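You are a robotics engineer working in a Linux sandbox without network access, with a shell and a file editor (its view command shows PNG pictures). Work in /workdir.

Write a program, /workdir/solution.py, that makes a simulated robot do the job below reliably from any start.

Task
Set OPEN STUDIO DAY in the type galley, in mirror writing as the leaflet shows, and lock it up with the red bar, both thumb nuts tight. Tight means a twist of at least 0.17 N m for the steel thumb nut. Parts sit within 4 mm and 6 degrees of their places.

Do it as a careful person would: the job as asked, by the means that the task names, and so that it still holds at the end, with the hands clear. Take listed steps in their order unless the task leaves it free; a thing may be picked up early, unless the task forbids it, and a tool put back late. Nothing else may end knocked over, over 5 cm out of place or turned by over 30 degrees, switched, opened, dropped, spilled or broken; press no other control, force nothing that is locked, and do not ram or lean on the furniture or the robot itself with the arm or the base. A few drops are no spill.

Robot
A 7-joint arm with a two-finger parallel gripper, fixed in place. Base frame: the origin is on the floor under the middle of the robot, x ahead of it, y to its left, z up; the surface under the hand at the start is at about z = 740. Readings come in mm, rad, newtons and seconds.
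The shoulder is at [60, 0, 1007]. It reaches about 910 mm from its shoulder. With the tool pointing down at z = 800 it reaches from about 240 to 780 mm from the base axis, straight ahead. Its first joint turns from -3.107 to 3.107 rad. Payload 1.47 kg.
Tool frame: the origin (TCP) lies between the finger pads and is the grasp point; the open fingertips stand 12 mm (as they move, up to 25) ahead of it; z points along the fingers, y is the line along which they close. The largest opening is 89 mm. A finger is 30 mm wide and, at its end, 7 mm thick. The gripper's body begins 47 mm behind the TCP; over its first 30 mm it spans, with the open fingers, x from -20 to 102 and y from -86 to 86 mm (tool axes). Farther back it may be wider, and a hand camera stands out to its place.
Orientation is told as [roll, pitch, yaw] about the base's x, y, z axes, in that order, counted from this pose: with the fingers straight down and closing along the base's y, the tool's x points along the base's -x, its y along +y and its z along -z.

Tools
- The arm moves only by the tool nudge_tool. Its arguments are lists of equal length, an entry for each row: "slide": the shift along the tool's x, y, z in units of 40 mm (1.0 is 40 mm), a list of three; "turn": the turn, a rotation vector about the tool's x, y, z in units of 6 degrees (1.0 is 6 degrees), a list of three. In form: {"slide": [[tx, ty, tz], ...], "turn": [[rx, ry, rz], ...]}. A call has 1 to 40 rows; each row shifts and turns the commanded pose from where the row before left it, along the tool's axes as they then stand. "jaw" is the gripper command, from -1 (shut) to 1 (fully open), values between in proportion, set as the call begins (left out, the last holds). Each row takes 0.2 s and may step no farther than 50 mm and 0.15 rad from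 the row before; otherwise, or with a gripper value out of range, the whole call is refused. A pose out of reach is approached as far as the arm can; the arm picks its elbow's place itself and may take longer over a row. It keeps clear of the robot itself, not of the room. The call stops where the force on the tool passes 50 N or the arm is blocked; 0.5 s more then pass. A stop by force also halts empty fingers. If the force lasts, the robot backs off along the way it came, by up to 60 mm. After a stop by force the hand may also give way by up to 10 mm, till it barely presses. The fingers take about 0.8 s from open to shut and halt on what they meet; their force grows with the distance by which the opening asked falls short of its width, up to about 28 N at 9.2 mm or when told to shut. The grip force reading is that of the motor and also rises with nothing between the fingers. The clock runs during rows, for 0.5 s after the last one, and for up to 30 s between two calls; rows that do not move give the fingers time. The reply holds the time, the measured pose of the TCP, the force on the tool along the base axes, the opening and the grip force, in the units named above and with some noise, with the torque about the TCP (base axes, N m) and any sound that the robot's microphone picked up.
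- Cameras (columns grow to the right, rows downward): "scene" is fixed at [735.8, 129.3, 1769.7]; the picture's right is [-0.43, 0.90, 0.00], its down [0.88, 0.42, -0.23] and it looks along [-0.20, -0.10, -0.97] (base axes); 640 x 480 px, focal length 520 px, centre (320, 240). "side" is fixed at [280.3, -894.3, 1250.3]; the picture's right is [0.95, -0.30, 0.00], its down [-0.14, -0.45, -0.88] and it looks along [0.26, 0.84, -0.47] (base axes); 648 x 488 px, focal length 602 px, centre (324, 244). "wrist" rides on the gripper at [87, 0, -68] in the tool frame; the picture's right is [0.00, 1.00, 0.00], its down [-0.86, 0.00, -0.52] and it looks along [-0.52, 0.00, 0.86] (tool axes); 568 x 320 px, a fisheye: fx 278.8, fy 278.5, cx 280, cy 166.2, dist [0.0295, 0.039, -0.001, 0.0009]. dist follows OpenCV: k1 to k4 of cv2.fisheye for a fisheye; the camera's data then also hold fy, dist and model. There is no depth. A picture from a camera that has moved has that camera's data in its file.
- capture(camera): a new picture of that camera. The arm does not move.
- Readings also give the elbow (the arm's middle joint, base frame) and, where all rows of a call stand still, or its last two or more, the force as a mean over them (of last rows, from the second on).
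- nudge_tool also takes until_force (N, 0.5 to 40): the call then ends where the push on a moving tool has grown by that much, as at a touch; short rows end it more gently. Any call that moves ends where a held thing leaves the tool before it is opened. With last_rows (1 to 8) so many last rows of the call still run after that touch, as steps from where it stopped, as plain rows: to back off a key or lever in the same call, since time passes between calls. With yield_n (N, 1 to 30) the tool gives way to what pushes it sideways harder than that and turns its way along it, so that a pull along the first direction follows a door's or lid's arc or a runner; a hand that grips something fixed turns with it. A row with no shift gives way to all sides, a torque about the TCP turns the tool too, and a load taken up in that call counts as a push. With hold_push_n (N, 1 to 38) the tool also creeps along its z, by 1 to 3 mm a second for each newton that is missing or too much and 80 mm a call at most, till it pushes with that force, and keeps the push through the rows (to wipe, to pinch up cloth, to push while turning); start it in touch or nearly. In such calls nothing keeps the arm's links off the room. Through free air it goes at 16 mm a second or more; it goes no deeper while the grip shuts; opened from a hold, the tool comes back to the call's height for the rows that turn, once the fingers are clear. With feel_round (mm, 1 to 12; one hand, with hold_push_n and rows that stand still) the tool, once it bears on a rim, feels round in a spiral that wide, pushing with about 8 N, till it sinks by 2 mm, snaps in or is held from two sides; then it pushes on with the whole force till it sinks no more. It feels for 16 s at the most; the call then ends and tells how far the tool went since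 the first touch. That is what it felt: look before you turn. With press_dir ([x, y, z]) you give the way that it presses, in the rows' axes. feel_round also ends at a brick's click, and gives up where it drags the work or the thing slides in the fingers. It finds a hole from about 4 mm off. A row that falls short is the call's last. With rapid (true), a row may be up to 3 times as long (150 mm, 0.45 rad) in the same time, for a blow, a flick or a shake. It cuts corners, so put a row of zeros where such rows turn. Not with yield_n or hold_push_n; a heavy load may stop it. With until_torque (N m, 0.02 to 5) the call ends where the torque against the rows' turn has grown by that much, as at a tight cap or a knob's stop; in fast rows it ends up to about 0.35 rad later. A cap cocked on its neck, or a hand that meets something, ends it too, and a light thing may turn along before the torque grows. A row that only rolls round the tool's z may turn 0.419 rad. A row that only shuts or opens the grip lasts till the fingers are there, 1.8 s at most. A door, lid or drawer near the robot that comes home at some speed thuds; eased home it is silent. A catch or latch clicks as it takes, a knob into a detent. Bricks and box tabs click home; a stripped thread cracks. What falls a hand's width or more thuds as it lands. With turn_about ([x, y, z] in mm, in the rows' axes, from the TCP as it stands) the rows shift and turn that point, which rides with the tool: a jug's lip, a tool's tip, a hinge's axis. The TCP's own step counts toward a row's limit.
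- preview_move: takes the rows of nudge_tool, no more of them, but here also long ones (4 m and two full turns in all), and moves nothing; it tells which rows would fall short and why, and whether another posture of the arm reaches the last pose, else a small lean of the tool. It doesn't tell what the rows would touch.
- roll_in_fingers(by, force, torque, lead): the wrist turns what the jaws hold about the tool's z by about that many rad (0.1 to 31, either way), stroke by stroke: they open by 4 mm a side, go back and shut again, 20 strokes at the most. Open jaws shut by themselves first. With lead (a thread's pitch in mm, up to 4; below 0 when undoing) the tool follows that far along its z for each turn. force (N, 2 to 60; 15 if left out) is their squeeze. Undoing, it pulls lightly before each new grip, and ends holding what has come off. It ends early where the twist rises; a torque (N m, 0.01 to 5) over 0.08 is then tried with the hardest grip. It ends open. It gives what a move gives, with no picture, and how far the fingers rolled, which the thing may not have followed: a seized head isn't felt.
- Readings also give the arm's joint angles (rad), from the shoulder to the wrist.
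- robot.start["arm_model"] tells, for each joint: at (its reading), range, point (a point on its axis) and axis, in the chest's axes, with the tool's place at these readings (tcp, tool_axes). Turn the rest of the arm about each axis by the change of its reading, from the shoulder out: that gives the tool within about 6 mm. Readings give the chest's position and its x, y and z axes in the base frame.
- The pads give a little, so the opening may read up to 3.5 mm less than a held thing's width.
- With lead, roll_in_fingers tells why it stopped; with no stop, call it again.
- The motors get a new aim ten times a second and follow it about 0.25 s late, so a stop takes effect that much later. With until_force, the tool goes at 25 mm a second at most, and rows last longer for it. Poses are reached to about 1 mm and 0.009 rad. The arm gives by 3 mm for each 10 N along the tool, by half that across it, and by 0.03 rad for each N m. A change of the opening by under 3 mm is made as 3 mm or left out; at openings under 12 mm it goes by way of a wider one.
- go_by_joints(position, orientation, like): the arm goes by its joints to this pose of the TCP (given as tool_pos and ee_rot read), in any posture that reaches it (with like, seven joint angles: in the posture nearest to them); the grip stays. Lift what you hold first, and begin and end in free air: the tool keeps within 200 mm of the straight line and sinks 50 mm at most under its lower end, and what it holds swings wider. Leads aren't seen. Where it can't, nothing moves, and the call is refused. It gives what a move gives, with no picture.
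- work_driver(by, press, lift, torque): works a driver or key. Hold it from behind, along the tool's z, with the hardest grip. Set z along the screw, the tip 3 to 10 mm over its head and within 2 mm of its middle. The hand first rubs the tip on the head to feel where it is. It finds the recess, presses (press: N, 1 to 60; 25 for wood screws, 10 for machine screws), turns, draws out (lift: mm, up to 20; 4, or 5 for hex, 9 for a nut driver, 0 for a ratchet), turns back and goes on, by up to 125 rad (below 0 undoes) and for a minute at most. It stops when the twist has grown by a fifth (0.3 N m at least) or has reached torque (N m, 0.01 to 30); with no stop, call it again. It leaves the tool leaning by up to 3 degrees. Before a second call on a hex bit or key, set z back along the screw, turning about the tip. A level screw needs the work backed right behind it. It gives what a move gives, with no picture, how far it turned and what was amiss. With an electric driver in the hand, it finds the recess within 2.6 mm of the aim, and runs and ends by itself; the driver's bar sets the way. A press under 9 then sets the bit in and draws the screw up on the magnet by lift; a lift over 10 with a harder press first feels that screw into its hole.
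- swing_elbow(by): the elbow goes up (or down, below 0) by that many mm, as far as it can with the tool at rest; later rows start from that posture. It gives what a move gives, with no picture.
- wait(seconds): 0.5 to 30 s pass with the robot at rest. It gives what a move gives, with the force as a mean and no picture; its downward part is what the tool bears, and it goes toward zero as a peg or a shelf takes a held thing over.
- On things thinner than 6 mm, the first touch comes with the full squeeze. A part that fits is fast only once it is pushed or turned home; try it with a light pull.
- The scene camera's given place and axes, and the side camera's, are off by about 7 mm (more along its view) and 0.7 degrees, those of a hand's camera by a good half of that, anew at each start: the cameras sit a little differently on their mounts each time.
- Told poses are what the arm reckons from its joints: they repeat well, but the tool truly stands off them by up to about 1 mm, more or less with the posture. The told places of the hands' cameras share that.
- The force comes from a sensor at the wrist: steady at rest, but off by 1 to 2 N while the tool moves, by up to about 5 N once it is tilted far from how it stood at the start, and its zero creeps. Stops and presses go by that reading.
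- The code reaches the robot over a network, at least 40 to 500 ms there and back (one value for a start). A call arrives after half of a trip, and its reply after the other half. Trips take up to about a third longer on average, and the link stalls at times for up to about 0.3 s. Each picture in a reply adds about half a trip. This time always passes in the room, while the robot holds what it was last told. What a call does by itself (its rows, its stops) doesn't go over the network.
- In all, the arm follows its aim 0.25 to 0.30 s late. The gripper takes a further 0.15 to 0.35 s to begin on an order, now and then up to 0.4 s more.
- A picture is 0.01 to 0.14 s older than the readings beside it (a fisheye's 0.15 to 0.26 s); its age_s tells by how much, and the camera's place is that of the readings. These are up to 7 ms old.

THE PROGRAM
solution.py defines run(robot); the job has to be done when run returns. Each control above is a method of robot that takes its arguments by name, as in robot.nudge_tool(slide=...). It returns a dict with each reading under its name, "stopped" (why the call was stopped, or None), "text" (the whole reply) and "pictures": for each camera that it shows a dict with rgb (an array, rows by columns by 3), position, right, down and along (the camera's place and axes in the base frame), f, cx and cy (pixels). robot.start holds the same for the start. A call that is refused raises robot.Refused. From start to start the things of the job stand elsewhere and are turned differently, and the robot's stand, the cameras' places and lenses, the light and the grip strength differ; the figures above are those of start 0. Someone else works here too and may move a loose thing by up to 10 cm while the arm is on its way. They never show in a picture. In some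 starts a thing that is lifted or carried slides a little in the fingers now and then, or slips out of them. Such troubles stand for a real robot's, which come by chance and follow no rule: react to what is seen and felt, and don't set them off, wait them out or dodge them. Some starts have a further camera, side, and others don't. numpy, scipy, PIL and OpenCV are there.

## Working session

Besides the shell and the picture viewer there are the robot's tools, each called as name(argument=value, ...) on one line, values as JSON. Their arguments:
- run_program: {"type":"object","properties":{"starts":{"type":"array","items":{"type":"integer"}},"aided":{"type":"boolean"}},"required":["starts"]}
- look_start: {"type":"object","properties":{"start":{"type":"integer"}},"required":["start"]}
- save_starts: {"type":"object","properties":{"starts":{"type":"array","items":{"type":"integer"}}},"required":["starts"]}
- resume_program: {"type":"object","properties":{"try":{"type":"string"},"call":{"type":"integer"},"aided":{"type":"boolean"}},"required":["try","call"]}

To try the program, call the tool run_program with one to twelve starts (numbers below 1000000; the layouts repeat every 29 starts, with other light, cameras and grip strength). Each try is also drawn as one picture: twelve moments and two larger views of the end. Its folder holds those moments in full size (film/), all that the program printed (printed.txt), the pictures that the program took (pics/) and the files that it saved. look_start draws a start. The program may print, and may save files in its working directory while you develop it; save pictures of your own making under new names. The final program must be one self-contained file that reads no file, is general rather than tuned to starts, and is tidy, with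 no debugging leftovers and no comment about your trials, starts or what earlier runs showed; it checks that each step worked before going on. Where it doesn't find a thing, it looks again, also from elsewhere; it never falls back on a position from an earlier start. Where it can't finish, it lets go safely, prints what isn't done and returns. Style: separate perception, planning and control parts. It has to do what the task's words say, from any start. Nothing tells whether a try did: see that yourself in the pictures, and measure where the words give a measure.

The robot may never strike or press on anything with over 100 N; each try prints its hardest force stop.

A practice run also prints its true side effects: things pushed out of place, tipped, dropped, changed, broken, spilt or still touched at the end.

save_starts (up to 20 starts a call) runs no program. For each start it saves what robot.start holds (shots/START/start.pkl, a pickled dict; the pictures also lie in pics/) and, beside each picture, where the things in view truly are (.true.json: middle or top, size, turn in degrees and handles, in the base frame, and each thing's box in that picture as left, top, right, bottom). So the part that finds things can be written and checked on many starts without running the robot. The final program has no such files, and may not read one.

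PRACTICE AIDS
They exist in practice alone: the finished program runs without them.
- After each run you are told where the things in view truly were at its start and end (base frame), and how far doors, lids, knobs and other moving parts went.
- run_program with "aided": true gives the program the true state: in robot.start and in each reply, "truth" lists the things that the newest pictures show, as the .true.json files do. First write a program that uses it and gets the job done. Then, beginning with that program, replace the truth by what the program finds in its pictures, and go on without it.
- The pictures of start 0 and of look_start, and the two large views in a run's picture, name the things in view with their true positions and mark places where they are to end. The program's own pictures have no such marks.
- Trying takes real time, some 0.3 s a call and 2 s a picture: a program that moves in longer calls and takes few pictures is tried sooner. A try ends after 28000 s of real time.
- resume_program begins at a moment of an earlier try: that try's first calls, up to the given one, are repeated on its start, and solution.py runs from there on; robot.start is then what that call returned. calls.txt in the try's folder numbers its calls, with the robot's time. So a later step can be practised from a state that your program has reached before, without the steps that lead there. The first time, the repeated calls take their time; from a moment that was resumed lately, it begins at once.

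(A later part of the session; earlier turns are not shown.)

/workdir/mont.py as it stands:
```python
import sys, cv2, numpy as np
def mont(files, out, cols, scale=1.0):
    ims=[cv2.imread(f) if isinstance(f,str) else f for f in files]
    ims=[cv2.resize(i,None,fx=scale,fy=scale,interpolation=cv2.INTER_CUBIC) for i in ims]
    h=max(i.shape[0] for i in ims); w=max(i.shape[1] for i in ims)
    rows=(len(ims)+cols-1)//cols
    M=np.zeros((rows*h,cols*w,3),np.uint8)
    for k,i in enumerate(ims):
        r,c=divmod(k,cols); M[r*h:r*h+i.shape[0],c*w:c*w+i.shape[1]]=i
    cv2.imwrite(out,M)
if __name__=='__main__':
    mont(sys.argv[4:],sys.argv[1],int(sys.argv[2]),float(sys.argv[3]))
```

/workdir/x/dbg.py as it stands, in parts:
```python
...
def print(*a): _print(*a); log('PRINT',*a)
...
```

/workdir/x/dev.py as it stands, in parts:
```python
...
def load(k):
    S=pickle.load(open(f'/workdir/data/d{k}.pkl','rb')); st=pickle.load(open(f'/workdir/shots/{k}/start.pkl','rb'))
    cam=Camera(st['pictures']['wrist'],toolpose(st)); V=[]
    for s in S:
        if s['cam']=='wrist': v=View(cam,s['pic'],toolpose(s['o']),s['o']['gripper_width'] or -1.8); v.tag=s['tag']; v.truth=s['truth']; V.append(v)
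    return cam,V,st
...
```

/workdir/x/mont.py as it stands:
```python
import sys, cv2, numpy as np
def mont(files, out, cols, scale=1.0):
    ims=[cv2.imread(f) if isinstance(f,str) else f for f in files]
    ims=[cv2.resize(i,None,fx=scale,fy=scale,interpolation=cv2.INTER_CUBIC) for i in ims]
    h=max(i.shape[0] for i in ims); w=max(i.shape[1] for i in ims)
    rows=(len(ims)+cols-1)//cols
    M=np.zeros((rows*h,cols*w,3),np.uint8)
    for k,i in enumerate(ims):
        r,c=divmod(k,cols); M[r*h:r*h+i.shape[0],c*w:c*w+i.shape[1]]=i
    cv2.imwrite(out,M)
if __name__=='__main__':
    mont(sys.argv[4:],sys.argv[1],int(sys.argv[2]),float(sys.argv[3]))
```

```bash
cd /workdir && cat src/46_planner.py && cat x/dev.py
```

```text
# =============================================================================
# Planning: what to do next, and the ways there
# =============================================================================

TAKING_SPREAD, RELEASE_SPREAD, ROLLING_SPREAD, OVERTRAVEL, OVERHANG = 3.5, 2.5, 8.5, 2.5, 3.5
STANDOFF, SIDE_GAP, LETTER_SETBACK, SPACING_SETBACK, BAR_DROP, NUT_GRIP_DEPTH = 42.0, 3.0, 14.0, 20.0, 10.0, 8.3
EDGE_ROOM = 110.0
TABLE_TOP = Shape("table", [Block([-2000, -2000, -100], [2000, 2000, 0])])
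LEAFLET_ROOM = Shape("leaflet", [Block([-240, -8, -70], [240, 305, 11])])


@dataclass(eq=False)
class Transfer:
    """Take a part with a grip and set it down at a pose."""
    part: Part
    grip: Grip
    goal: Pose
    cost: float


@dataclass(eq=False)
class Stroke:
    """Push something by leading the fingers, at an opening, from one pose to another."""
    start: Pose
    end: Pose
    opening: float
    cost: float


def cheapest(plans):
    return min((plan for plan in plans if plan and np.isfinite(plan.cost)), key=lambda plan: plan.cost, default=None)


class Planner:
    def __init__(self, bench, kinematics, camera):
        self.bench, self.kinematics, self.camera = bench, kinematics, camera
        self.failed_takings = []

    def obstacles(self, without=()):
        bench = self.bench
        bodies = [Body(TABLE_TOP, Pose(None, Z * bench.table)), *bench.mats, *bench.parts, bench.galley,
                  bench.leaflet and Body(LEAFLET_ROOM, bench.leaflet.pose)]
        return [body for body in bodies if body and body not in without]

    def ease(self, rig, poses, without=()):
        """The cost of each pose for the arm and for the room that it leaves."""
        return self.kinematics.strain(poses) + tightness(clearance(rig, poses, self.obstacles(without)))

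    def in_reach(self, poses):
        """Whether the arm can come down to each pose, and rise from it again."""
        before = [pose @ Pose(None, -STANDOFF * Z) for pose in poses]
        tried = [*poses, *before, *(pose.shifted(Z * 55) for pose in poses)]
        return np.isfinite(self.kinematics.strain(tried)).reshape(3, -1).all(0)

    # ---- ways through the air

    def flying_height(self, without=()):
        tops = [part.corners[:, 2].max() for part in self.bench.parts if part not in without]
        return max([self.bench.table + 36, *tops]) + 12

    def route(self, start, goal, rig, without=()):
        """Waypoints that rise over everything, pass the leaflet and stay within reach."""
        obstacles, height = self.obstacles(without), self.flying_height(without)
        for extra, detour in itertools.product((0, 30, 80, 160), (False, True)):
            ends = [pose.shifted(Z * max(0, height + extra - lowest(rig, pose))) for pose in (start, goal)]
            points = [ends[0], *(self._drawn_in(end) for end in ends if detour), ends[1]]
            poses = [pose for a, b in itertools.pairwise(points) for pose in self.kinematics.path(a, b, 25)]
            least = min(6, *clearance(rig, ends, obstacles)) - 0.5
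            possible = np.isfinite(self.kinematics.strain(poses))
            if clearance(rig, poses, obstacles).min() > least and possible[min(possible.argmax(), 4):].all():
                break
        else:
            raise Setback("found no free way")
        return [point for point, onward in itertools.pairwise([*points, goal])
                if not point.is_near(onward) and not point.is_near(start)] + [goal]

    def _drawn_in(self, pose):
        """An upright pose at the same height, over the middle line of the bench."""
        frame = self.bench.frame
        place = frame([-40, 0.8 * frame.local(pose.p)[1], 0])
        return Pose(tool_axes(yaw_and_lean(pose.R)[0]), np.r_[place[:2], pose.p[2]])

    def way_inland(self, start, rig, without):
        """Waypoints that bring a load away from the table's edge before it is raised; none without need or room."""
        bench, short = self.bench, EDGE_ROOM - self.bench.inland(start.p)
        lifted = start.shifted(Z * (NUT_GRIP_DEPTH + 5 + max(0, bench.table + MAT_THICKNESS - lowest(rig, start))))
        for slant in (0, 0.6, -0.6) if short > 10 else ():
            poses = self.kinematics.path(lifted, lifted.shifted(bench.frame.R @ [short, short * slant, 0]), 8)
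            free = clearance(rig, poses, self.obstacles(without)).min() > 3
            if free and np.isfinite(self.kinematics.strain(poses)).all():
                return [lifted, poses[-1]]
        return []

    def viewpoints(self, target, distance, count=1, yaw=None, pitch=0.25):
        """Tool poses from which the hand's camera sees a place, each from another side."""
        outward = bearing(target - self.kinematics.shoulder)
        yaw = outward + math.pi if yaw is None else yaw
        sight = self.camera.mount.R @ [0, -math.sin(0.18), math.cos(0.18)]
        rig, poses, costs = moving_hand(FULL_OPENING), [], []
        for turn, tip, lean in itertools.product((0, 0.3, -0.3, 0.7, -0.7, 1.2, -1.2, 1.8, -1.8, 2.5, -2.5),
                                                 (0, -0.25, 0.25, 0.5), (0, 0.35, 0.7)):
            R = tool_axes(yaw + turn, heading(outward - math.pi / 2) * lean) @ rotation(Y * (pitch + tip))
            pose = Pose(R, target - R @ (self.camera.mount.p + sight * distance))
            poses.append(pose.shifted(Z * max(0, self.flying_height() + 14 - lowest(rig, pose))))
            costs.append(0.4 * abs(turn) + 1.5 * (abs(tip) + lean))
        sides = unit([pose(self.camera.mount.p) - target for pose in poses])
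        costs += self.kinematics.strain(poses) + np.where(sides[:, 2] > 0.5, 0, np.inf)
        costs[clearance(rig, poses, self.obstacles()) < AMPLE - 1] = np.inf
        chosen = []
        while len(chosen) < count and np.isfinite(costs.min()):
            chosen.append(poses[costs.argmin()])
            costs = costs + 4 * np.maximum(0, 0.75 - np.linalg.norm(sides - sides[costs.argmin()], axis=1))
        return chosen

    # ---- taking a part

    def takings(self, part, wanted, shallow=False, skews=(0,), without=()):
        """For each set of tool axes, the grips that are free where the part lies, with their costs."""
        choices = [Grip(Pose(axes, -25 * axes[:, 2]), 0, skew=skew)
                   for axes in grip_axes(part) if wanted(axes) for skew in skews]
        if not choices:
            return
        poses, obstacles = [choice.on(part) for choice in choices], self.obstacles([part, *without])
        efforts = self.kinematics.strain(poses) + [angle_between(pose.R[:, 2], -Z) for pose in poses]
        for effort, choice in sorted(zip(efforts, choices), key=lambda pair: pair[0]):
            grips = grips_along(part.shape, choice.hold.R, shallow) if np.isfinite(effort) else []
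            grips = [replace(grip, skew=choice.skew) for grip in grips]
            if grips:
                poses = [grip.on(part) for grip in grips]
                gaps = clearance(bare_hand(grips[0].span(part), TAKING_SPREAD), poses, obstacles)
                costs = effort + tightness(gaps - 0.6) + [self._misgiving(pose) for pose in poses]
                free = [replace(grip, cost=grip.cost + cost) for grip, cost in zip(grips, costs) if np.isfinite(cost)]
                free = free and list(itertools.compress(free, self.in_reach([grip.on(part) for grip in free])))
                if free:
                    yield sorted(free, key=lambda grip: grip.cost)

    def _misgiving(self, pose):
        """The cost of a taking that is like ones which went wrong, and no shallower."""
        likes = [(failed.inverse() @ pose) for failed in self.failed_takings]
        count = sum(length(like.p) < 50 and like.p[2] > -1.2 and min(abs(like.R[1, 1]), like.R[2, 2]) > 0.99
                    for like in likes)
        return count if count < 2 else np.inf

    def taking_spread(self, part, grip):
        """How far the fingers may stand off the part as they come down; None if they have no room."""
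        for spread, least in ((9, 2.5), (6, 2), (4.5, 1.5), (TAKING_SPREAD, 0.5)):
            if clearance(bare_hand(grip.span(part), spread), [grip.on(part)], self.obstacles([part]))[0] > least:
                return spread
        return None

    def burden(self, part):
        """A loose part that rests on this one, if there is any."""
        lifted = [part.pose.shifted(Z * rise) for rise in (6, 15, 25)]
        slim = [Body(block("core", part.shape.size - 3, PLAIN), Pose())]
        return next((other for other in self.bench.parts if other is not part and not other.slot
                     and not other.flat and other.pose.p[2] > part.pose.p[2]
                     and clearance(slim, lifted, [other]).min() <= 0), None)

    def blockers(self, part):
        """The loose parts that are in the way of the easiest grips on a part."""
        loose = [other for other in self.bench.parts if other is not part and not other.slot]
        for grip, *_ in itertools.islice(self.takings(part, lambda axes: True, True, without=loose), 4):
            rig = bare_hand(grip.width, TAKING_SPREAD)
            yield from (other for other in loose if clearance(rig, [grip.on(part)], [other])[0] < 2)

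    # ---- setting it in the galley

    def landing(self, slot):
        """Where a part is set down, in the galley's frame, and the gap that this leaves on its right."""
        if slot.shape is NUT:
            return np.r_[slot.place[:2], STUD_HEIGHT + NUT.high[2]], 0.0
        if slot.shape is BAR:
            return slot.place + Z * BAR_DROP, 0.0
        size, right, back = slot.shape.size, INNER_HALF_WIDTH, HEAD_WALL
        for part in self.bench.parts:
            if part.slot and part.slot.line <= slot.line:
                x, y, _ = self.bench.galley.pose.local(part.pose.p) - part.shape.size / 2
                right, back = (min(right, x), back) if part.slot.line == slot.line else (right, min(back, y))
        gap = min(SIDE_GAP, (right + INNER_HALF_WIDTH - size[0]) / 2)
        setback = LETTER_SETBACK if slot.shape in LETTERS else SPACING_SETBACK
        return [right - gap, back - setback, 0] + size * [-0.5, -0.5, 0.5], gap

    def setting_room(self, part, slot, turn, grips, height=0.0):
        """The hand's least clearance as it sets a part in its slot, turned so, with each of some like grips."""
        place, gap = self.landing(slot)
        ends = [place] if slot.shape is REGLET else [place, place + X * gap]
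        rig, obstacles = bare_hand(grips[0].width, RELEASE_SPREAD), self.obstacles([part])
        goals = [self.bench.galley.pose @ Pose(turn, end + Z * height) for end in ends]
        return np.min([clearance(rig, [goal @ grip.hold for grip in grips], obstacles) for goal in goals], 0)

    def setting_costs(self, slot, turn, grips, part):
        costs = sum(tightness(self.setting_room(part, slot, turn, grips, height)) for height in (0, 3))
        if slot.shape is NUT:
            depths = np.array([NUT.high[2] - grip.hold(Z * fingertip(grip.width))[2] for grip in grips])
            costs += np.where(depths > NUT_GRIP_DEPTH, np.inf, 0)
        if slot.shape is BAR:
            costs += [2.0 * (grip.hold.local(BAR.corners)[:, 0].max() > 84) for grip in grips]
        goal = self.bench.galley.pose @ Pose(turn, self.landing(slot)[0])
        return costs + self.kinematics.strain([goal @ grips[0].hold])

    def setting(self, part, slot):
        """The best way to take a part straight to its slot with the tool upright, or None."""
        def suits(turn, axes):
            return (turn @ axes)[2, 2] < -0.999 and (part.shape is NUT or abs((turn @ axes)[1, 1]) > 0.999)

        turns, plans = spin_choices(part.shape), []
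        for grips in itertools.islice(self.takings(part, lambda axes: any(suits(turn, axes) for turn in turns)), 4):
            for turn in (turn for turn in turns if suits(turn, grips[0].hold.R)):
                costs = self.setting_costs(slot, turn, grips, part) + [grip.cost for grip in grips]
                goal = self.bench.galley.pose @ Pose(turn, self.landing(slot)[0])
                grip = grips[costs.argmin()]
                plans.append(Transfer(part, grip, goal, costs.min() + self._swing(grip.on(part), goal @ grip.hold)))
        return cheapest(plans)

    def _swing(self, start, goal):
        return 0.1 * abs(np.diff(self.kinematics.solve([start, goal])[0][:, 6])[0])

    # ---- laying it down elsewhere, the right way up

    def free_spots(self, part):
        """Level places within easy reach that lie far from all else, the best first."""
        bench = self.bench
        extent = bench.frame.local(np.vstack([mat.corners for mat in bench.mats]))
        grid = np.meshgrid(*(spaced(extent[:, i].min() + 30, extent[:, i].max() - 30, 16) for i in (0, 1)), [0])
        spots = bench.frame(np.stack(grid, -1).reshape(-1, 3))
        spots[:, 2] = bench.ground(spots)
        reach = np.linalg.norm((spots - self.kinematics.shoulder)[:, :2], axis=1)
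        level = np.all(bench.ground(spots[:, None] + ring(12) * 38) == spots[:, 2:], 1)
        room = room_round(spots + 8 * Z, [body for body in bench.things if body is not part])
        worth = (np.minimum(room, 40 + 1.5 * part.shape.radius) - 0.04 * np.linalg.norm(spots - part.pose.p, axis=1)
                 - 0.3 * np.maximum(np.abs(reach - 470) - 90, 0))
        chosen = []
        for index in np.argsort(-worth):
            if level[index] and room[index] > 25 and all(length(spots[index] - spot) > 45 for spot in chosen):
                chosen.append(spots[index])
        return chosen[:7]

    def _lyings(self, shape, axes):
        """Ways to lay down a part that is held with these axes: its rotation, the face then up, and a cost."""
        closing, approach = axes[:, 1], axes[:, 2]
        square = Z if abs(closing[2]) < 0.5 else X
        for quarter in range(4):
            up = rotation(closing * quarter * math.pi / 2) @ square
            for short in (0, 0.13, 0.26, 0.39)[:3 + (shape is NUT)] if shape.size @ np.abs(up) < 50 else ():
                held_up = rotation(unit(np.cross(up, -approach)) * short) @ up
                lean = angle_between(held_up, -approach)
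                if lean < STEEPEST_PITCH and (short == 0 or lean > 0.3):
                    yield rotation_between(held_up, Z), up, lean + 3.5 * short

    def laying(self, part, grips, spots, worst):
        """The best way to lay a part down with one of some grips of the same axes, or None."""
        shape, plans = part.shape, []
        rig, obstacles = bare_hand(grips[0].width, 5), self.obstacles([part])
        margin = [Body(block("margin", shape.size + 24, PLAIN), Pose())]
        things = [body for body in self.bench.things if body is not part]
        for R, up, cost in self._lyings(shape, grips[0].hold.R):
            if wrongness(shape, up) > worst:
                continue
            goals = [Pose(spin @ R, spot + Z * rest_height(shape, R)) for spot in spots for spin in spins(16)]
            ranks = np.repeat(np.arange(len(spots)), 16)
            level = [np.ptp(self.bench.ground(goal(margin[0].shape.corners))) == 0
                     and self._on_table(goal(shape.corners)) for goal in goals]
            ahead = [goal @ grips[0].hold for goal in goals]
            costs = (cost + 0.1 * ranks + self.kinematics.strain(ahead) + np.where(level, 0, np.inf)
                     + tightness(clearance(margin, goals, things)))
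            for index in np.argsort(costs)[:24]:
                if np.isfinite(costs[index]) and self.in_reach([ahead[index]])[0]:
                    each = tightness(clearance(rig, [goals[index] @ grip.hold for grip in grips], obstacles) - 0.6)
                    each += [grip.cost for grip in grips]
                    if np.isfinite(each.min()):
                        plans.append(Transfer(part, grips[each.argmin()], goals[index], costs[index] + each.min()))
                        break
        return cheapest(plans)

    def _on_table(self, points):
        extent = self.bench.frame.local(np.vstack([mat.corners for mat in self.bench.mats]))[:, :2]
        points = self.bench.frame.local(points)[:, :2]
        return np.all((points > extent.min(0) + 10) & (points < extent.max(0) - 10))

    def relaying(self, part, righting):
        """The best way to move a part to a free place, with righting a quarter turn nearer to upright."""
        def suits(axes):
            return any(wrongness(shape, up) <= worst for _, up, _ in self._lyings(shape, axes))

        shape, spots, best = part.shape, self.free_spots(part), None
        worst = wrongness(shape, upper_face(part.pose.R)) - righting
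        for skew in (0,) if shape in (NUT, REGLET, BAR) or righting else (0, 0.26, 0.45):
            for grips in self.takings(part, suits, True, {skew, -skew}):
                if best and best.cost < grips[0].cost + 0.3:
                    break
                best = cheapest([best, self.laying(part, grips, spots, worst)])
            if best:
                break
        return best

    def tipping(self, part):
        """A way to lay a long part over a mat's edge, from where it rolls off its side onto its foot."""
        bench, shape = self.bench, part.shape
        lying = Pose(rotation_between(upper_face(part.pose.R), Z))
        goals = [Pose(mat.pose.R @ side, mat.pose(side @ [along, reach + OVERHANG, BOARD.high[2]]))
                 for mat in bench.mats for side in spins(4) if (mat.pose.R @ side @ Y) @ bench.frame.R[:, 0] > -0.5
                 for span, reach in [np.abs(side.T @ BOARD.high)[:2]]
                 for along in spaced(-1, 1, 0.25) * max(0, span - shape.high[0])]
        room = [Body(Shape("room", [Block([shape.low[0] - 5, -20, 0], [shape.high[0] + 5, 40, 10])]), Pose())]
        things = [body for body in bench.things if body is not part]
        goals = [goal @ Pose(spin, Z * rest_height(shape, lying.R)) @ lying
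                 for goal, gap in zip(goals, clearance(room, goals, things)) if gap > 1 for spin in spins(2)]
        plans = []
        for grips in self.takings(part, lambda axes: (lying.R @ axes)[2, 2] < -0.98, shallow=True) if goals else []:
            poses = [goal @ grips[0].hold for goal in goals]
            costs = self.ease(bare_hand(grips[0].width, ROLLING_SPREAD), poses, [part])
            costs += np.where(self.in_reach(poses), 0, np.inf)
            costs += 30 / (10 + room_round([goal.p for goal in goals], things))
            plans.append(Transfer(part, grips[0], goals[costs.argmin()], grips[0].cost + costs.min()))
        return cheapest(plans)

    # ---- pushing lines home, and turning the nuts

    def closing_stroke(self, part):
        """A stroke with the fingers' narrow sides that pushes a set part, and what stands behind it, up to the head."""
        galley, way = self.bench.galley.pose, self.bench.galley.pose.R[:, 1]
        pushed = [other for other in self.bench.parts if other.slot]
        front = min(galley.local(other.corners)[:, 1].min() for other in pushed)
        x, end = galley.local(part.pose.p)[0], part.slot.place[1] - part.shape.high[1] + OVERTRAVEL
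        opening, strokes = 70 if part.shape is REGLET else 0, []
        places = galley([[x, y - FINGER_HALF_WIDTH, 6 + fingertip(opening)] for y in (front - 5, end)])
        for half_turn in (0, math.pi):
            poses = [Pose(tool_axes(bearing(way) + half_turn), place) for place in places]
            cost = self.ease(bare_hand(opening), poses[:1])[0] + self.ease(bare_hand(opening), poses, pushed).max()
            strokes.append(Stroke(*poses, opening, cost))
        return cheapest(strokes)

    def free_arc(self, slot):
        """The yaw at which to begin each screwing stroke on a stud, and the stroke's angle."""
        top = self.bench.galley.pose(slot.place) + Z * (NUT.high[2] + fingertip(2 * NUT_RADIUS))
        yaws = bearing(top - self.kinematics.shoulder) + math.pi - np.linspace(-2.7, 2.7, 37)
        poses = [Pose(tool_axes(yaw), top) for yaw in yaws]
        free = np.isfinite(self.kinematics.strain(poses))
        free &= clearance(bare_hand(2 * NUT_RADIUS, 7), poses, [Body(LEAFLET_ROOM, self.bench.leaflet.pose)]) > 8
        arcs = [(last - first, -abs(first + last - 36), first) for first in range(37)
                for last in range(first + 4, min(first + 21, 37)) if free[first:last + 1].all()]
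        if not arcs:
            raise Setback("there is no room to turn the nut")
        steps, _, first = max(arcs)
        return yaws[first], steps * (yaws[0] - yaws[1])


import sys,pickle,time,glob,os
for f in sorted(glob.glob('/workdir/src/*.py')): exec(compile(open(f).read(),f,'exec'))
from mont import mont
def log(*a): pass
np.set_printoptions(precision=2,suppress=True,linewidth=200)
def toolpose(o): return Pose(Rotation.from_euler('xyz',o['ee_rot']).as_matrix()@POINTING_DOWN,o['tool_pos'])
def load(k):
    S=pickle.load(open(f'/workdir/data/d{k}.pkl','rb')); st=pickle.load(open(f'/workdir/shots/{k}/start.pkl','rb'))
    cam=Camera(st['pictures']['wrist'],toolpose(st)); V=[]
    for s in S:
        if s['cam']=='wrist': v=View(cam,s['pic'],toolpose(s['o']),s['o']['gripper_width'] or -1.8); v.tag=s['tag']; v.truth=s['truth']; V.append(v)
    return cam,V,st
def bgr(v,g=0.7): return (255*(np.clip(v.colour[:,:,::-1],0,255)/255.)**g).astype('uint8')
def draw(v,bodies,z=2,g=0.7,box=None,label=False,others=()):
    im=cv2.resize(bgr(v,g),None,fx=z,fy=z,interpolation=cv2.INTER_CUBIC)
    for b in bodies:
        for u in v.project(b.pose(visible_edges(v,b,others)['point'])): cv2.circle(im,tuple(np.int32((u+.5)*z*8-4)),5,(255,0,255),-1,cv2.LINE_AA,3)
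        if label: cv2.putText(im,b.name[:2],tuple(np.int32(np.clip(v.project(b.pose.p+20*Z)*z,-99,9999))),0,0.5,(0,255,255),1)
    if box is not None:
        u=np.int32(v.project(np.array(box[0],float))*z); h=int(box[1]*z)
        im=cv2.getRectSubPix(im,(2*h,2*h),(float(u[0]),float(u[1])))
    return im
def rload(run,n):
    d=pickle.load(open(f'/workdir/runs/{run}/v{n:03d}.pkl','rb')); pic=dict(d['pic']); pic['rgb']=cv2.imdecode(pic['rgb'],1)
    tool=Pose(*d['tool']); cam=Camera(pic,tool); cam.balance=d['balance']; s=d['state']; cam.mount=Pose(*s['mount'])
    v=View(cam,pic,tool,d['opening']); v.truth=d['truth']; v.pic=pic
    B=Bench(); B.table=s['table']; B.frame=s['frame'] and Pose(*s['frame']); B.mats=[Body(BOARD,Pose(R,p)) for _,R,p in s['mats']]
    if s['galley']: B.galley=Body(GALLEY,Pose(*s['galley'][1:]))
    if s['leaflet']: B.leaflet=Body(LEAFLET,Pose(*s['leaflet'][1:]))
    B.parts=[Part(SHAPES[nm],Pose(R,p),[v],{},flat,None if k is None else SLOTS[k]) for nm,R,p,flat,k in s['parts']]
    return v,B
def inhand(v,B): return min(B.parts,key=lambda p:length(p.pose.p-v.tool.p))
def tname(t):
    n=t['name']
    if 'letter' in n: return n.split()[2].upper()
    for k,o in (('narrow','narrow quad'),('wide','wide quad'),('reglet','reglet'),('bar','red bar'),('nut','nut'),('galley','galley')):
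        if k in n: return o
def cmp(v,B,only=None):
    G=B.galley.pose
    for t in v.truth or []:
        nm=tname(t); c=np.array(t['centre'])
        if nm=='galley': print('  galley',G.p+8*Z-c,np.degrees(bearing(G.R[:,0])),t['yaw']); continue
        P=[p for p in B.parts if p.name==nm]
        if not P: continue
        p=min(P,key=lambda p:length(p.pose.p-c))
        if only is None or only(p): print('  ',nm,'est',G.local(p.pose.p),'true',G.local(c),'tilt',t['tilt'],'yaw',t['yaw'])
def rviews(run,ns):
    out=[rload(run,n) for n in ns]; cam=out[-1][0].camera
    for v,_ in out: v.camera=cam
    return [v for v,_ in out],out[-1][1]
def rplanner(run,n):
    v,B=rload(run,n); k=int(run.split('start')[1])%29
    st=pickle.load(open(f'/workdir/shots/{k}/start.pkl','rb'))
    return v,B,Planner(B,Kinematics(st),v.camera)
```

View /workdir/x/o.png

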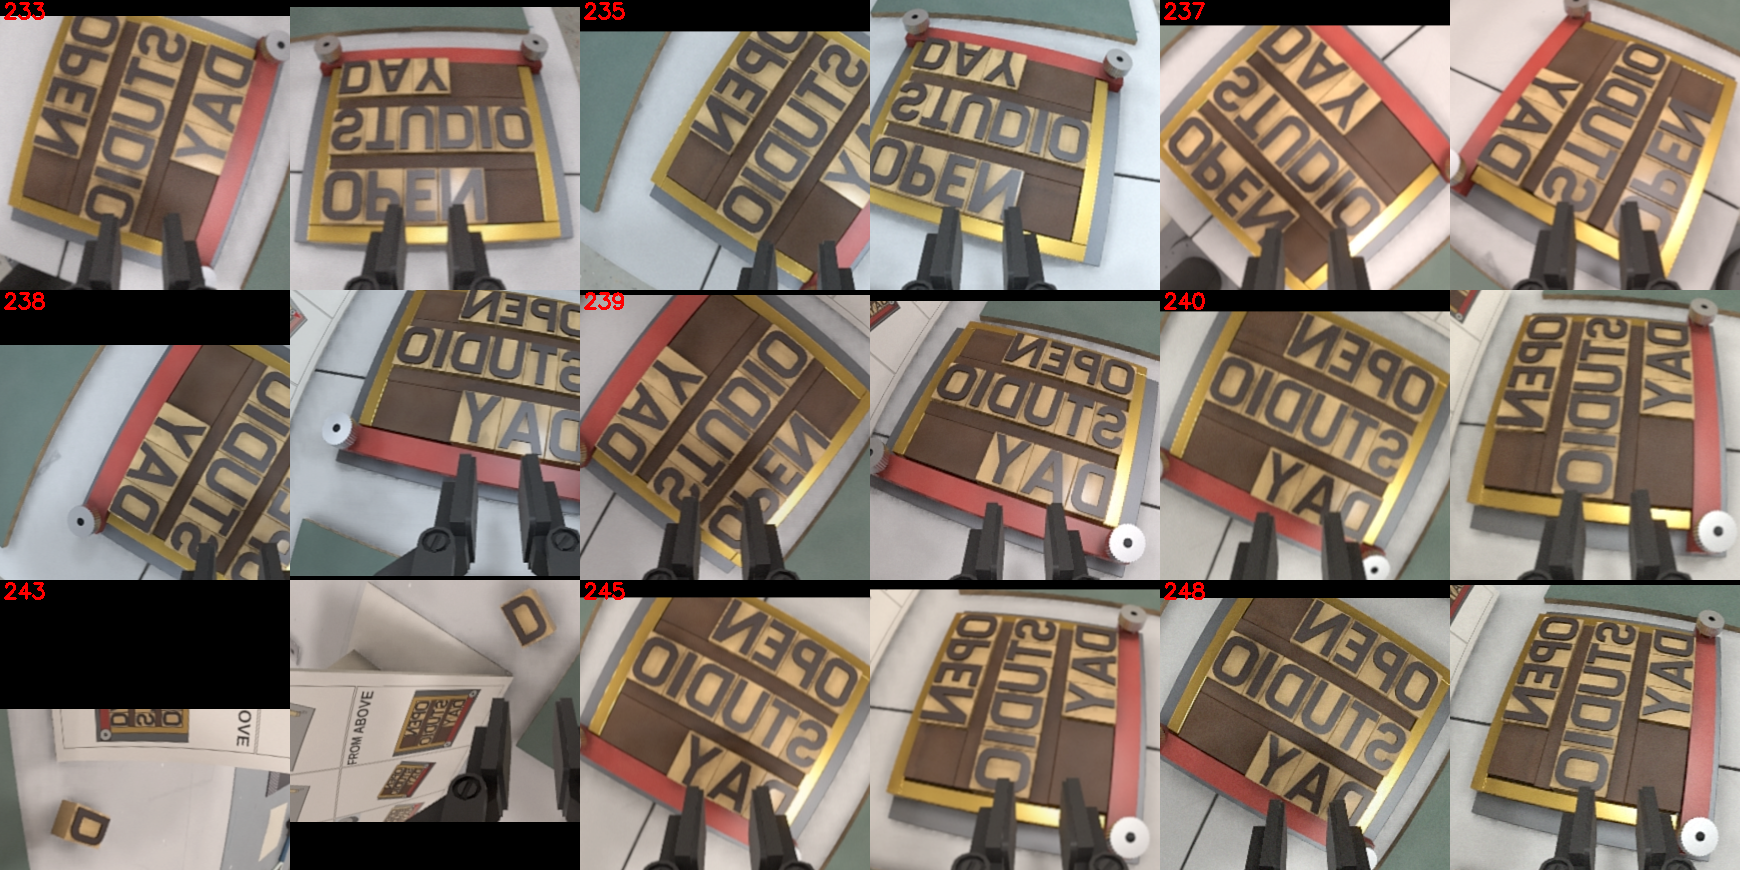

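```bash
cd /workdir && cat src/36_bench.py && ls runs/029_start156 | head -5; ls runs/029_start156 | tail -8; grep -n "D " runs/029_start156/log.txt | head -20
```

```text
# =============================================================================
# Perception: the bench and what lies on it
# =============================================================================

# Parts that are told apart together: their shapes, and the size and clearness of their spots.
FAMILIES = [([BAR], 20, 0.12), ([NARROW_QUAD, WIDE_QUAD, REGLET], 9, 0.25), (LETTERS, 8, 0.2), ([NUT], 2, 0.15)]


def spins(count, span=math.tau, first=0.0):
    return np.array([rotation(Z * (first + span * i / count)) for i in range(count)])


@functools.cache
def lies(shape):
    """The ways that a part may lie, as rotations: flat, leaning on something, or toppled."""
    if shape is NUT:
        leaning = [spin @ rotation(X * lean) for lean in (0.4, 0.8, 1.2, 1.57, 1.9, 2.7) for spin in spins(18)]
        return np.array([np.eye(3), rotation(X * math.pi), *leaning])
    span = math.pi if len(symmetries(shape)) > 1 else math.tau
    turns = spins(round(span * max(4, shape.radius / 5)), span)
    if shape.radius > 60:
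        tilts = [rotation(Y * lean) @ rotation(X * roll) for lean in (-0.1, 0, 0.1) for roll in (-0.5, 0, 0.5, 1.57)]
    else:
        tilts = [np.eye(3), rotation(X * math.pi), *map(rotation, [*ring(6) * 0.42, *ring(4) * 0.9, *ring(4) * 1.57])]
    return np.array([turn @ tilt for turn in turns for tilt in tilts])


def twins(body, shape):
    """The distinct poses in which a shape fills about the same box as a body does."""
    turns = []
    for turn in QUARTER_TURNS:
        alike = any(np.allclose(turn @ same, known) for same in symmetries(shape) for known in turns)
        if not alike and np.abs(np.abs(turn) @ shape.size - body.shape.size).max() < 6:
            turns.append(turn)
    return [Body(shape, body.pose @ Pose(turn)) for turn in turns]


def rest_height(shape, R):
    """How high a shape's origin stands over its lowest point."""
    if shape is NUT:
        lean = math.hypot(R[2, 0], R[2, 1])
        return max(drum.radius * lean - R[2, 2] * z for drum in shape.solids for z in (drum.low[2], drum.high[2]))
    return -(shape.corners @ R[2]).min()


def upper_face(R):
    """The axis of a part, with its sign, that points most nearly up."""
    axis = np.argmax(np.abs(R[2]))
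    return np.eye(3)[axis] * np.sign(R[2, axis])


def wrongness(shape, up):
    """How many quarter turns a part is from standing as it must, given its axis that points up."""
    return min(round(angle_between(same @ up, Z) / (math.pi / 2)) for same in symmetries(shape))


@dataclass(eq=False)
class Reading:
    """One way to explain a spot in the pictures."""
    body: Body
    score: float
    edges: float
    sound: bool


@dataclass(eq=False)
class Part(Body):
    views: list
    readings: dict = field(default_factory=dict)
    flat: bool = False
    slot: Slot = None
    home: bool = False
    inspected: bool = False

    @property
    def doubtful(self):
        """Whether the part should be seen from nearer before it is taken."""
        if self.inspected:
            return False
        own = self.readings[self.name]
        rival = max((reading.score for reading in self.readings.values() if reading is not own), default=0)
        upright = self.flat and wrongness(self.shape, upper_face(self.pose.R)) == 0
        return not upright or own.edges < 0.6 or rival > 0.9 * own.score


class Bench:
    """What is known of the table and the things on it."""

    def __init__(self):
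        self.forget()

    def forget(self):
        self.table = NOMINAL_TABLE
        self.frame = self.galley = self.leaflet = None
        self.mats, self.parts = [], []

    @property
    def things(self):
        return [body for body in (*self.parts, self.galley, self.leaflet) if body]

    @property
    def missing(self):
        return collections.Counter(STOCK) - collections.Counter(part.name for part in self.parts)

    @property
    def set_parts(self):
        return sorted((part for part in self.parts if part.slot), key=lambda part: SLOTS.index(part.slot))

    @property
    def empty_slots(self):
        return [slot for slot in SLOTS if all(part.slot is not slot for part in self.parts)]

    def ground(self, points):
        """The height of the table, a mat or the galley's bed under each point."""
        heights = np.full(np.shape(points)[:-1], self.table)
        for body, thickness in [*((mat, MAT_THICKNESS) for mat in self.mats), (self.galley, BED_THICKNESS)]:
            heights[np.all(np.abs(body.pose.local(points))[..., :2] < body.shape.high[:2], -1)] += thickness
        return heights

    def inland(self, point):
        """How far a point lies behind the mats' front edges, which run close to the table's."""
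        return self.frame.local(point)[0] - min(self.frame.local(mat.corners)[:, 0].min() for mat in self.mats)

    # ---- the large things

    def _guess(self, shape, views, R, place, reach, cell, count=1):
        patch = Patch(views, unexplained_pixels(views, self.mats if shape is BOARD else []),
                      place + Z * shape.size[1] * R[0, 2, 1] / 3, reach + 1.5 * shape.radius, cell)
        return patch.search(shape, R, np.tile(place, (len(R), 1)), reach, 2, count)

    def find_mats(self, views, place, reach):
        """Finds the two mats. They give the bench's frame: x away from the robot, y along the bench."""
        self.mats = []
        for _ in range(2):
            middle = np.r_[place[:2], self.table + MAT_THICKNESS / 2]
            score, mat = self._guess(BOARD, views, spins(18, math.pi), middle, reach, 8)[0]
            if score < 0.03 * BOARD.size[0] * BOARD.size[1]:
                return False
            self.mats.append(self._fit_mat(mat.pose, views))
        a, b = (mat.pose.p for mat in self.mats)
        middle, away = np.r_[(a + b)[:2] / 2, self.table], np.cross(a - b, Z)
        self.frame = Pose(rotation(Z * bearing(away * np.sign(away @ middle))), middle)
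        return length(a - b) > 400

    def _fit_mat(self, pose, views):
        """A mat is nearly square, so it is fitted both ways round."""
        mats = [fit(Body(BOARD, pose @ Pose(turn)), views, SLIDING, (20, 14, 8, 5, 3, 2), self.parts)
                for turn in spins(2, math.pi)]
        return max(mats, key=lambda mat: edge_support(mat, views, self.parts)[0])

    def find_leaflet(self, views):
        """Finds the leaflet behind the galley."""
        start = self.frame @ Pose(rotation(Z * -math.pi / 2) @ rotation(X * LEAFLET_LEAN), [200, 0, 0])
        R, place = spins(50, 1.0, -0.5) @ start.R, start.p
        for reach, cell in ((170, 4), (50, 3)):
            self.leaflet = self._guess(LEAFLET, views, R, place, reach, cell)[0][1]
            place = self.leaflet.pose.p

    def fit_leaflet(self, views):
        """Corrects the leaflet's distance and turn by views of its foot."""
        pose = Pose(self.leaflet.pose.R, np.r_[self.leaflet.pose.p[:2], self.table])
        freedom = np.array([[*np.cross(Z, pose.R[:, 0]), 0, 0, 0], [0, 0, 0, *Z]]).T
        starts = [freedom @ [by, turn] for by in range(-40, 41, 8) for turn in (-0.03, 0.03)]
        pose, support, count = refit(Body(LEAFLET, pose), views, freedom, [], starts)
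        log("leaflet", self.leaflet.pose.p, pose.p, support, count)
        if support > 0.25 and count > 50:
            self.leaflet.pose = pose

    def find_galley(self, views, place, reach):
        place = np.r_[place[:2], self.table + BED_THICKNESS]
        views = best_views(views, place, 5, 100)
        guesses = [fit(body, views, SLIDING, (10, 6, 4, 3), self.parts)
                   for _, body in self._guess(GALLEY, views, spins(72), place, reach, 3, 8)]
        best = max(guesses, key=lambda body: edge_support(body, views, self.parts)[0])
        if edge_support(best, views, self.parts)[0] < 0.35:
            return False
        self._move_galley(best.pose)
        return True

    def _move_galley(self, pose):
        for part in self.parts:
            if part.slot:
                part.pose = pose @ self.galley.pose.inverse() @ part.pose
        self.galley = Body(GALLEY, pose)

    def track_galley(self, views):
        """Follows small shifts of the galley. False if it is not where it was, None if the views miss it."""
        galley = fit(Body(GALLEY, self.galley.pose), views, SLIDING, (6, 3, 2, 1.5), self.parts)
        support, count = edge_support(galley, views, self.parts)
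        log("galley", support, count, self.galley.pose.local(galley.pose.p)[:2], self.galley.pose.distance(galley.pose)[1])
        if count < 25:
            return None
        if support > 0.35:
            self._move_galley(galley.pose)
        return bool(support > 0.35)

    def calibrate(self, camera, views, reaches):
        """Brings the camera's mount, the table's height and all poses into agreement."""
        bodies = [self.galley, *self.parts]
        calibrate(camera, bodies, views, reaches)
        rises = [part.pose.p[2] - rest_height(part.shape, part.pose.R) - self.ground(part.pose.p)
                 for part in self.parts if part.flat]
        rise = np.median([self.galley.pose.p[2] - BED_THICKNESS - self.table, *rises])
        self.table += rise
        self.frame = self.frame.shifted(Z * rise)
        pose = self.galley.pose
        level = Pose(rotation(Z * bearing(pose.R[:, 0])), np.r_[pose.p[:2], self.table + BED_THICKNESS])
        self.galley = fit(Body(GALLEY, level), views, SLIDING, (2, 1.5), self.parts)
        self.mats = [self._fit_mat(mat.pose.shifted(Z * rise), views) for mat in self.mats]
        for part in self.parts:
            self._settle(part)

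    # ---- the parts

    def find_parts(self, views, place, half):
        """Searches the square round a place for the parts that are missing."""
        for shapes, size, least in FAMILIES:
            tried = []
            while any(shape.name in self.missing for shape in shapes):
                unexplained = unexplained_pixels(views, self.things)
                patch = Patch(views, unexplained, np.r_[place[:2], self.table + 17], half, 2.5)
                spots = [spot for spot in patch.spots(shapes[0].material, size, least)
                         if self._on_bench(spot) and all(length(spot - old) > 8 for old in tried)]
                if not spots or len(tried) > 40:
                    break
                for spot in spots[:16]:
                    covered = any(np.all(np.abs(part.pose.local(spot)) < part.shape.high + 3) for part in self.parts)
                    part = None if covered else self._read(shapes, spot, views, unexplained, [self.galley])
                    if part is None or length(part.pose.p - spot) < part.shape.radius:
                        tried.append(spot)
                    if part:
                        self.parts.append(part)
                        unexplained = unexplained_pixels(views, self.things)
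                self._share_names(shapes)

    def find_perched_parts(self, views, place, half):
        """Searches for missing parts on top of known ones that lie near the place, or that the views bear out least."""
        def trust(part):
            support, _ = edge_support(part, best_views(views, part.pose.p, 3, 20), self.things)
            return support + min(room_round([place], [part])[0], 50) / 250

        unexplained = unexplained_pixels(views, [self.galley, self.leaflet])
        beneath = sorted((part for part in self.parts if length(part.pose.p - place) < half), key=trust)[:5]
        spots = [part.pose(X * x) + Z * 18 for part in beneath
                 for x in spaced(part.shape.low[0], part.shape.high[0], 45)]
        spots = [spot for i, spot in enumerate(spots) if all(length(spot - other) > 25 for other in spots[:i])]
        for name in self.missing:
            found = [self._read([SHAPES[name]], spot, views, unexplained, self.things, 30) for spot in spots]
            found = [part for part in filter(None, found)
                     if part.readings[name].edges > 0.48 and part.readings[name].score > 400]
            log("perched", name, [(part.pose.p, part.readings[name].edges, part.readings[name].score) for part in found])
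            if found:
                self.parts.append(replace(max(found, key=lambda part: part.readings[name].score), inspected=True))

    def _on_bench(self, spot):
        return -70 < self.inland(spot) < 560 and abs(self.frame.local(spot)[1]) < 880

    def _levels(self, place, supports):
        """The heights at which something may lie near a place: on the ground or on one of some things."""
        points = place + np.vstack([ring(8) * 20, ring(4) * 8])
        levels, above = list(np.unique(self.ground(points))), points + Z * 200
        for body in supports:
            depth, _ = body.shape.trace(body.pose.local(above), np.tile(-body.pose.R[2], (len(points), 1)))
            top = above[0, 2] - depth.min()
            if self.table < top < self.table + 50 and all(abs(top - level) > 5 for level in levels):
                levels.append(top)
        return levels

    def _read(self, shapes, place, views, unexplained, supports, reach=None):
        """The part that best explains a spot, with how well each of the shapes would."""
        radius = max(shape.radius for shape in shapes)
        views = best_views(views, place, 4, min(radius, 30))
        if len(views) < 2:
            return None
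        patch = Patch(views, unexplained, place, 2.7 * radius + 15 + (reach or 0), 1.0 if radius < 25 else 1.5)
        levels, guesses, runners_up = self._levels(place, supports), [], []
        for shape in shapes:
            R = np.repeat(lies(shape), len(levels), 0)
            p = np.array([[*place[:2], level + rest_height(shape, axes)] for axes in lies(shape) for level in levels])
            stride = 1 if shape is NUT else 2 + (shape.radius > 60)
            best, *rest = patch.search(shape, R, p, max(reach or 12, shape.radius ** 2 / 100), stride, 16)
            guesses.append(best)
            runners_up += rest
        readings = {}

        def weigh(bodies):
            for body in bodies:
                reading = self._judge(fit(body, views, FREE, (4, 3, 2, 2), self.things), views, unexplained)
                if body.name not in readings or reading.score > readings[body.name].score:
                    readings[body.name] = reading
            return max(readings.values(), key=lambda reading: reading.score)

        guesses += sorted(runners_up, key=lambda guess: -guess[0])[:15 if NUT in shapes else 7]
        best = weigh(body for _, body in guesses)
        if best.edges > 0.25:
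            rivals = [twin for shape in shapes for twin in twins(best.body, shape)]
            best = weigh(sorted(rivals, key=lambda twin: -colour_support(twin, views[:2], unexplained)[0])[:8])
        return Part(best.body.shape, best.body.pose, views, readings) if best.sound else None

    def _judge(self, body, views, unexplained):
        colour, area = colour_support(body, views, unexplained)
        edges, count = edge_support(body, views, self.things)
        lift = body.pose.p[2] - rest_height(body.shape, body.pose.R) - self.table
        core = Body(block("core", np.maximum(body.shape.size - 14, 1), PLAIN), Pose())
        possible = -4 < lift < 42 and clearance([core], [body.pose], self.parts)[0] > 0
        coloured = colour > np.clip(0.65 - edges, 0.03, 0.2) * area
        enough = edges > 0.45 if body.shape is NUT else edges > 0.35 and coloured
        score = (colour + (edges - 0.3) * 8 * count * body.shape.spacing) / len(views)
        return Reading(body, score if possible else min(score, 0), edges, possible and enough and count > 25)

    def _share_names(self, shapes):
        """Gives each loose part of a family the name that suits it, no name more often than it is in stock."""
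        names = collections.Counter(name for name in STOCK if SHAPES[name] in shapes)
        names = list((names - collections.Counter(part.name for part in self.parts if part.slot)).elements())
        loose = [part for part in self.parts if part.shape in shapes and not part.slot]
        scores = [[part.readings[name].score if name in part.readings else -1e6 for name in names] for part in loose]
        named = dict(zip(*linear_sum_assignment(-np.reshape(scores, (len(loose), len(names))))))
        for index, part in enumerate(loose):
            if index not in named or names[named[index]] not in part.readings:
                self.parts.remove(part)
                continue
            body = part.readings[names[named[index]]].body
            if body.shape is not part.shape:
                part.shape, part.pose = body.shape, body.pose
            self._settle(part)

    def _settle(self, part):
        """If a part all but lies flat on the ground under it, fits it as doing so."""
        shape, pose = part.shape, part.pose
        tilt = rotation_between(pose.R @ upper_face(pose.R), Z)
        level = Pose(tilt @ pose.R, np.r_[pose.p[:2], self.ground(pose.p) + rest_height(shape, tilt @ pose.R)])
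        rises = (part.corners - level(shape.corners))[:, 2]
        part.flat = rises.min() > -5.0 and rises.max() < 3.0
        if part.flat:
            part.pose = level
            fit(part, part.views, SLIDING, (3, 2), self.things)

    # ---- keeping track

    def confirm(self, part, views):
        """Fits a part to fresh views. False if it is not about where it was, None if they do not tell."""
        others = [thing for thing in self.things if thing is not part]
        along = np.r_[part.pose.R[:, 0], 0, 0, 0]
        starts = [along * by for by in (range(-48, 49, 6) if part.shape.radius > 60 and not part.slot else [0])]
        if part.flat:
            pose, edges, count = refit(part, views, SLIDING, others, starts)
        else:
            pose = refit(part, [*views, *part.views], FREE, others, starts)[0]
            edges, count = edge_support(Body(part.shape, pose), views, others)
        unexplained = unexplained_pixels(views, self._near(part, others))
        colour, area = colour_support(Body(part.shape, pose), views, unexplained)
        log("confirm", part.name, part.flat, edges, count, colour / area, area, part.pose.distance(pose))
        hemmed_in = part.slot and edges < 0.42 and colour > 0.6 * area
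        if count < 20 or hemmed_in:
            return None
        discoloured = part.shape is not NUT and area > 100 and colour < np.clip(0.65 - edges, 0, 0.15) * area
        if discoloured or edges < (0.3 if part.slot else 0.42):
            return False
        if part.shape is NUT:
            pose = Pose(rotation_between(part.pose.R[:, 2], pose.R[:, 2]) @ part.pose.R, pose.p)
        part.pose = pose
        return True

    @staticmethod
    def _near(part, bodies):
        return [body for body in bodies if body.shape is not LEAFLET and body.shape is not GALLEY
                and length(body.pose.p - part.pose.p) < body.shape.radius + part.shape.radius + 15]

    def review(self, views, parts):
        """Brings those of some parts that the views show up to date, and forgets those that are gone."""
        for part in [part for part in parts if not self.is_enclosed(part)]:
            near = [view for view in best_views(views, part.pose.p, 3, min(part.shape.radius, 30))
                    if length(view.pose.p - part.pose.p) < 380]
            if near and self.confirm(part, near) is False:
                self.parts.remove(part)
            elif part.home and self.offset(part)[0][1] < -3.5:
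                part.home = False

    def is_enclosed(self, part):
        """Whether a set part is held fast by one of a later line."""
        return bool(part.slot) and any(other.home and other.slot.line > part.slot.line for other in self.parts)

    def read_again(self, part, views):
        """Reads a part anew from near views; it is forgotten if they do not show it."""
        self.parts.remove(part)
        shapes = next(shapes for shapes, _, _ in FAMILIES if part.shape in shapes)
        found = self._read(shapes, part.pose.p, views, unexplained_pixels(views, self.things), [self.galley])
        if found:
            self.parts.append(found)
            self._share_names(shapes)

    def held_pose(self, part, view):
        """Where a picture shows a part that should be between the fingers; None if it does not.

        One picture tells little about distance, so the part counts as having slid only on clear evidence.
        """
        x, y, z = view.tool.R.T
        none, others = np.zeros(3), [thing for thing in self.things if thing is not part]
        freedom = np.array([[*x, *none], [*z, *none], [*none, *y], [*none, *z]]).T
        firmness = 1 / np.array([0.5, 3.0, 0.06, 0.01]) ** 2
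        pose, edges, count = refit(part, [view], freedom, others, anchor=(part.pose, 10 * firmness))
        tilt = 3 / part.shape.radius
        small = itertools.product([0], (0, 3, 6), (0, -tilt, tilt), [0])
        large = itertools.product((0, -5, 5, -10, 10), (0, -4, 4, 8), np.arange(-3, 4) * 1.5 * tilt, [0])
        for slides, hold in ((small, 2.0), (large, 0.02)):
            starts = [freedom @ slide for slide in slides]
            slid = refit(part, [view], freedom, others, starts, (part.pose, hold * firmness))
            log("held", part.name, edges, "slid", slid[1], count, view.tool.local(slid[0].p) - view.tool.local(part.pose.p), rotation_vector(slid[0].R @ part.pose.R.T) @ view.tool.R)
            if slid[1] > edges + 0.05:
                pose, edges, count = slid
            if edges > 0.42:
                break
        return pose if edges > 0.33 and count > 15 else None

    def offset(self, part, slot=None):
        """How far a part is from its slot: a shift in the galley's frame, and an angle."""
        pose, place = self.galley.pose.inverse() @ part.pose, (slot or part.slot).place
        if part.shape is NUT:
            return pose.p - place, angle_between(pose.R[:, 2], Z)
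        return pose.p - place, min(length(rotation_vector(pose.R @ same)) for same in symmetries(part.shape))

    def match_slots(self):
        """Counts a part as set if it stands in or before its slot and all earlier slots are filled."""
        def stands_in(part, slot):
            (x, y, z), angle = self.offset(part, slot)
            room = 6 if slot.line >= len(FORME) else 48
            return abs(x) < 4.5 and -room < y < 4.5 and -3 < z < (9 if part.shape is NUT else 3) and angle < 0.12

        gap = False
        for slot in SLOTS:
            part = next((part for part in self.parts if part.slot is slot), None)
            if part and (gap or not stands_in(part, slot)) and not (part.home or self.is_enclosed(part)):
                part.slot = None
            elif not part and not gap:
                for part in self.parts:
                    if part.shape is slot.shape and not part.slot and stands_in(part, slot):
                        part.slot = slot
                        break
            gap = gap or slot in self.empty_slots

    def strays(self):
        """Loose parts that lie in the galley or lean into it."""
        def intrudes(part):
            x, y, _ = self.galley.pose.local(part.pose(part.shape.probes[0])).T
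            return np.any((np.abs(x) < 104) & (np.abs(y) < 92))
        return [part for part in self.parts if not part.slot and intrudes(part)]


calls.txt
film
film.png
log.txt
moves.txt
v122.pkl
v123.pkl
v124.pkl
v125.pkl
v126.pkl
v127.pkl
v128.pkl
v129.pkl
68:65 144 confirm D True 0.76 98.50 0.68 1417.41 (0.55 0.007)
111:104 220 confirm D True 0.78 98.50 0.68 1437.26 (0.94 0.007)
292:287 573 confirm D True 0.79 102.50 0.68 1463.30 (1.01 0.008)
314:305 606 == slot 9 D [692.45 363.10 760.47] None
315:305 606 == rearrange D [692.45 363.10 760.47] 0 True
318:308 611 confirm D True 0.78 103.50 0.68 1374.25 (1.03 0.011)
319:311 618 gripped D 30.00 30.00 [0.38 0.090 -0.150] [-0.60 3.82 23.23]
322:315 625 held D 0.65 slid 0.67 77.50 [0.075 0.000 -0.035] [0.000 -0.012 -0.002]
333:326 647 == slot 9 D [559.46 254.11 760.47] 1.55
336:329 656 confirm D True 0.75 96.50 0.71 1497.20 (0.63 0.001)
337:332 662 gripped D 40.00 40.00 [0.140 0.000 -0.29] [-5.08 -0.35 24.33]
340:336 670 held D 0.73 slid 0.73 71.50 [-0.006 0.000 -0.025] [0.000 0.004 -0.000]
344:341 681 down D 0.22 [2.36 0.192 0.22] 3.00 TOUCH
351:344 685 confirm D True 0.84 96.50 0.74 1028.39 (0.24 0.001)
352:344 685 set D [1.29 -13.85 0.000] 0.001
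390:383 762 confirm D True 0.84 75.50 0.54 412.62 (0.20 0.011)
411:401 792 confirm D True 0.83 75.50 0.41 320.90 (0.24 0.005)
446:438 862 == slot 13 D [832.79 -304.10 751.47] None
447:438 862 == rearrange D [832.79 -304.10 751.47] 0 True
450:442 868 confirm D True 0.78 84.00 0.60 1317.10 (0.28 0.001)
```

```bash
cd /workdir && sed -n 440,470p runs/029_start156/log.txt; ls runs/029_start156 | grep "^v4[3-5]"; cat src/30*.py | head -5; grep -n "LEAFLET" src/*.py; cat shots/243/pics/*scene.true.json | python -c "
import json,sys
d=json.load(sys.stdin)
for t in (d if isinstance(d,list) else d.get('things',d)):
    if 'leaf' in t['name'] or 'letter d' in t['name'].lower() or 'stand' in t['name']: print(t)
"
```

```text
433 853 heed 1.59 0.007
434 853 view 90
435 857 heed 0.61 0.006
436 857 view 91
437 862 heed 1.21 0.005
438 862 view 92
438 862 == slot 13 D [832.79 -304.10 751.47] None
438 862 == rearrange D [832.79 -304.10 751.47] 0 True
441 868 heed 0.54 0.003
442 868 view 93
442 868 confirm D True 0.78 84.00 0.60 1317.10 (0.28 0.001)
445 874 gripped D 30.00 30.00 [0.45 1.34 0.040] [0.39 25.54 22.73]
448 881 heed 0.84 0.005
449 881 view 94
449 881 held D 0.68 slid 0.71 74.00 [0.169 -0.000 -0.59] [-0.000 -0.032 0.001]
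453 888 heed 1.49 0.002
454 890 untwist [0.88 0.93 -1.19 2.04 0.51 0.66 1.09]
455 892 heed 2.07 0.007
456 895 heed 0.38 0.002
457 897 heed 1.17 0.004
458 897 view 95
459 902 heed 0.71 0.005
460 902 view 96
461 906 heed 0.56 0.007
462 906 view 97
462 906 galley 0.82 601.50 [0.26 -0.49] 0.002
462 906 confirm red bar True 0.88 347.00 0.82 12054.47 (0.29 0.001)
462 906 confirm wide quad True 0.84 75.00 0.64 2686.88 (0.50 0.010)
462 906 confirm nut True 0.90 78.00 0.076 598.67 (0.56 0.078)
462 906 == slot 13 D [569.50 -238.94 760.47] 1.66
464 915 heed 1.46 0.003
# =============================================================================
# Perception: pictures
# =============================================================================

LUMA = np.float32([0.3, 0.55, 0.15])
src/25_things.py:41:LEAFLET_LEAN = math.radians(60)
src/25_things.py:94:NUT, GALLEY, LEAFLET = thumb_nut(), type_galley(), leaflet()
src/36_bench.py:153:        start = self.frame @ Pose(rotation(Z * -math.pi / 2) @ rotation(X * LEAFLET_LEAN), [200, 0, 0])
src/36_bench.py:156:            self.leaflet = self._guess(LEAFLET, views, R, place, reach, cell)[0][1]
src/36_bench.py:164:        pose, support, count = refit(Body(LEAFLET, pose), views, freedom, [], starts)
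src/36_bench.py:366:        return [body for body in bodies if body.shape is not LEAFLET and body.shape is not GALLEY
src/46_planner.py:9:LEAFLET_ROOM = Shape("leaflet", [Block([-240, -8, -70], [240, 305, 11])])
src/46_planner.py:42:                  bench.leaflet and Body(LEAFLET_ROOM, bench.leaflet.pose)]
src/46_planner.py:339:        free &= clearance(bare_hand(2 * NUT_RADIUS, 7), poses, [Body(LEAFLET_ROOM, self.bench.leaflet.pose)]) > 8
{'name': 'wood letter d sort', 'centre': [692.0, 363.0, 761.0], 'size': [30.0, 40.0, 23.0], 'yaw': 126.0, 'tilt': 0, 'foot_top_z': [749.0, 772.0], 'box': [507, 259, 537, 285]}
{'name': 'wood letter d sort', 'centre': [833.0, -304.0, 752.0], 'size': [30.0, 40.0, 23.0], 'yaw': 60.0, 'tilt': 0, 'foot_top_z': [740.0, 763.0], 'box': [166, 400, 191, 429]}
```

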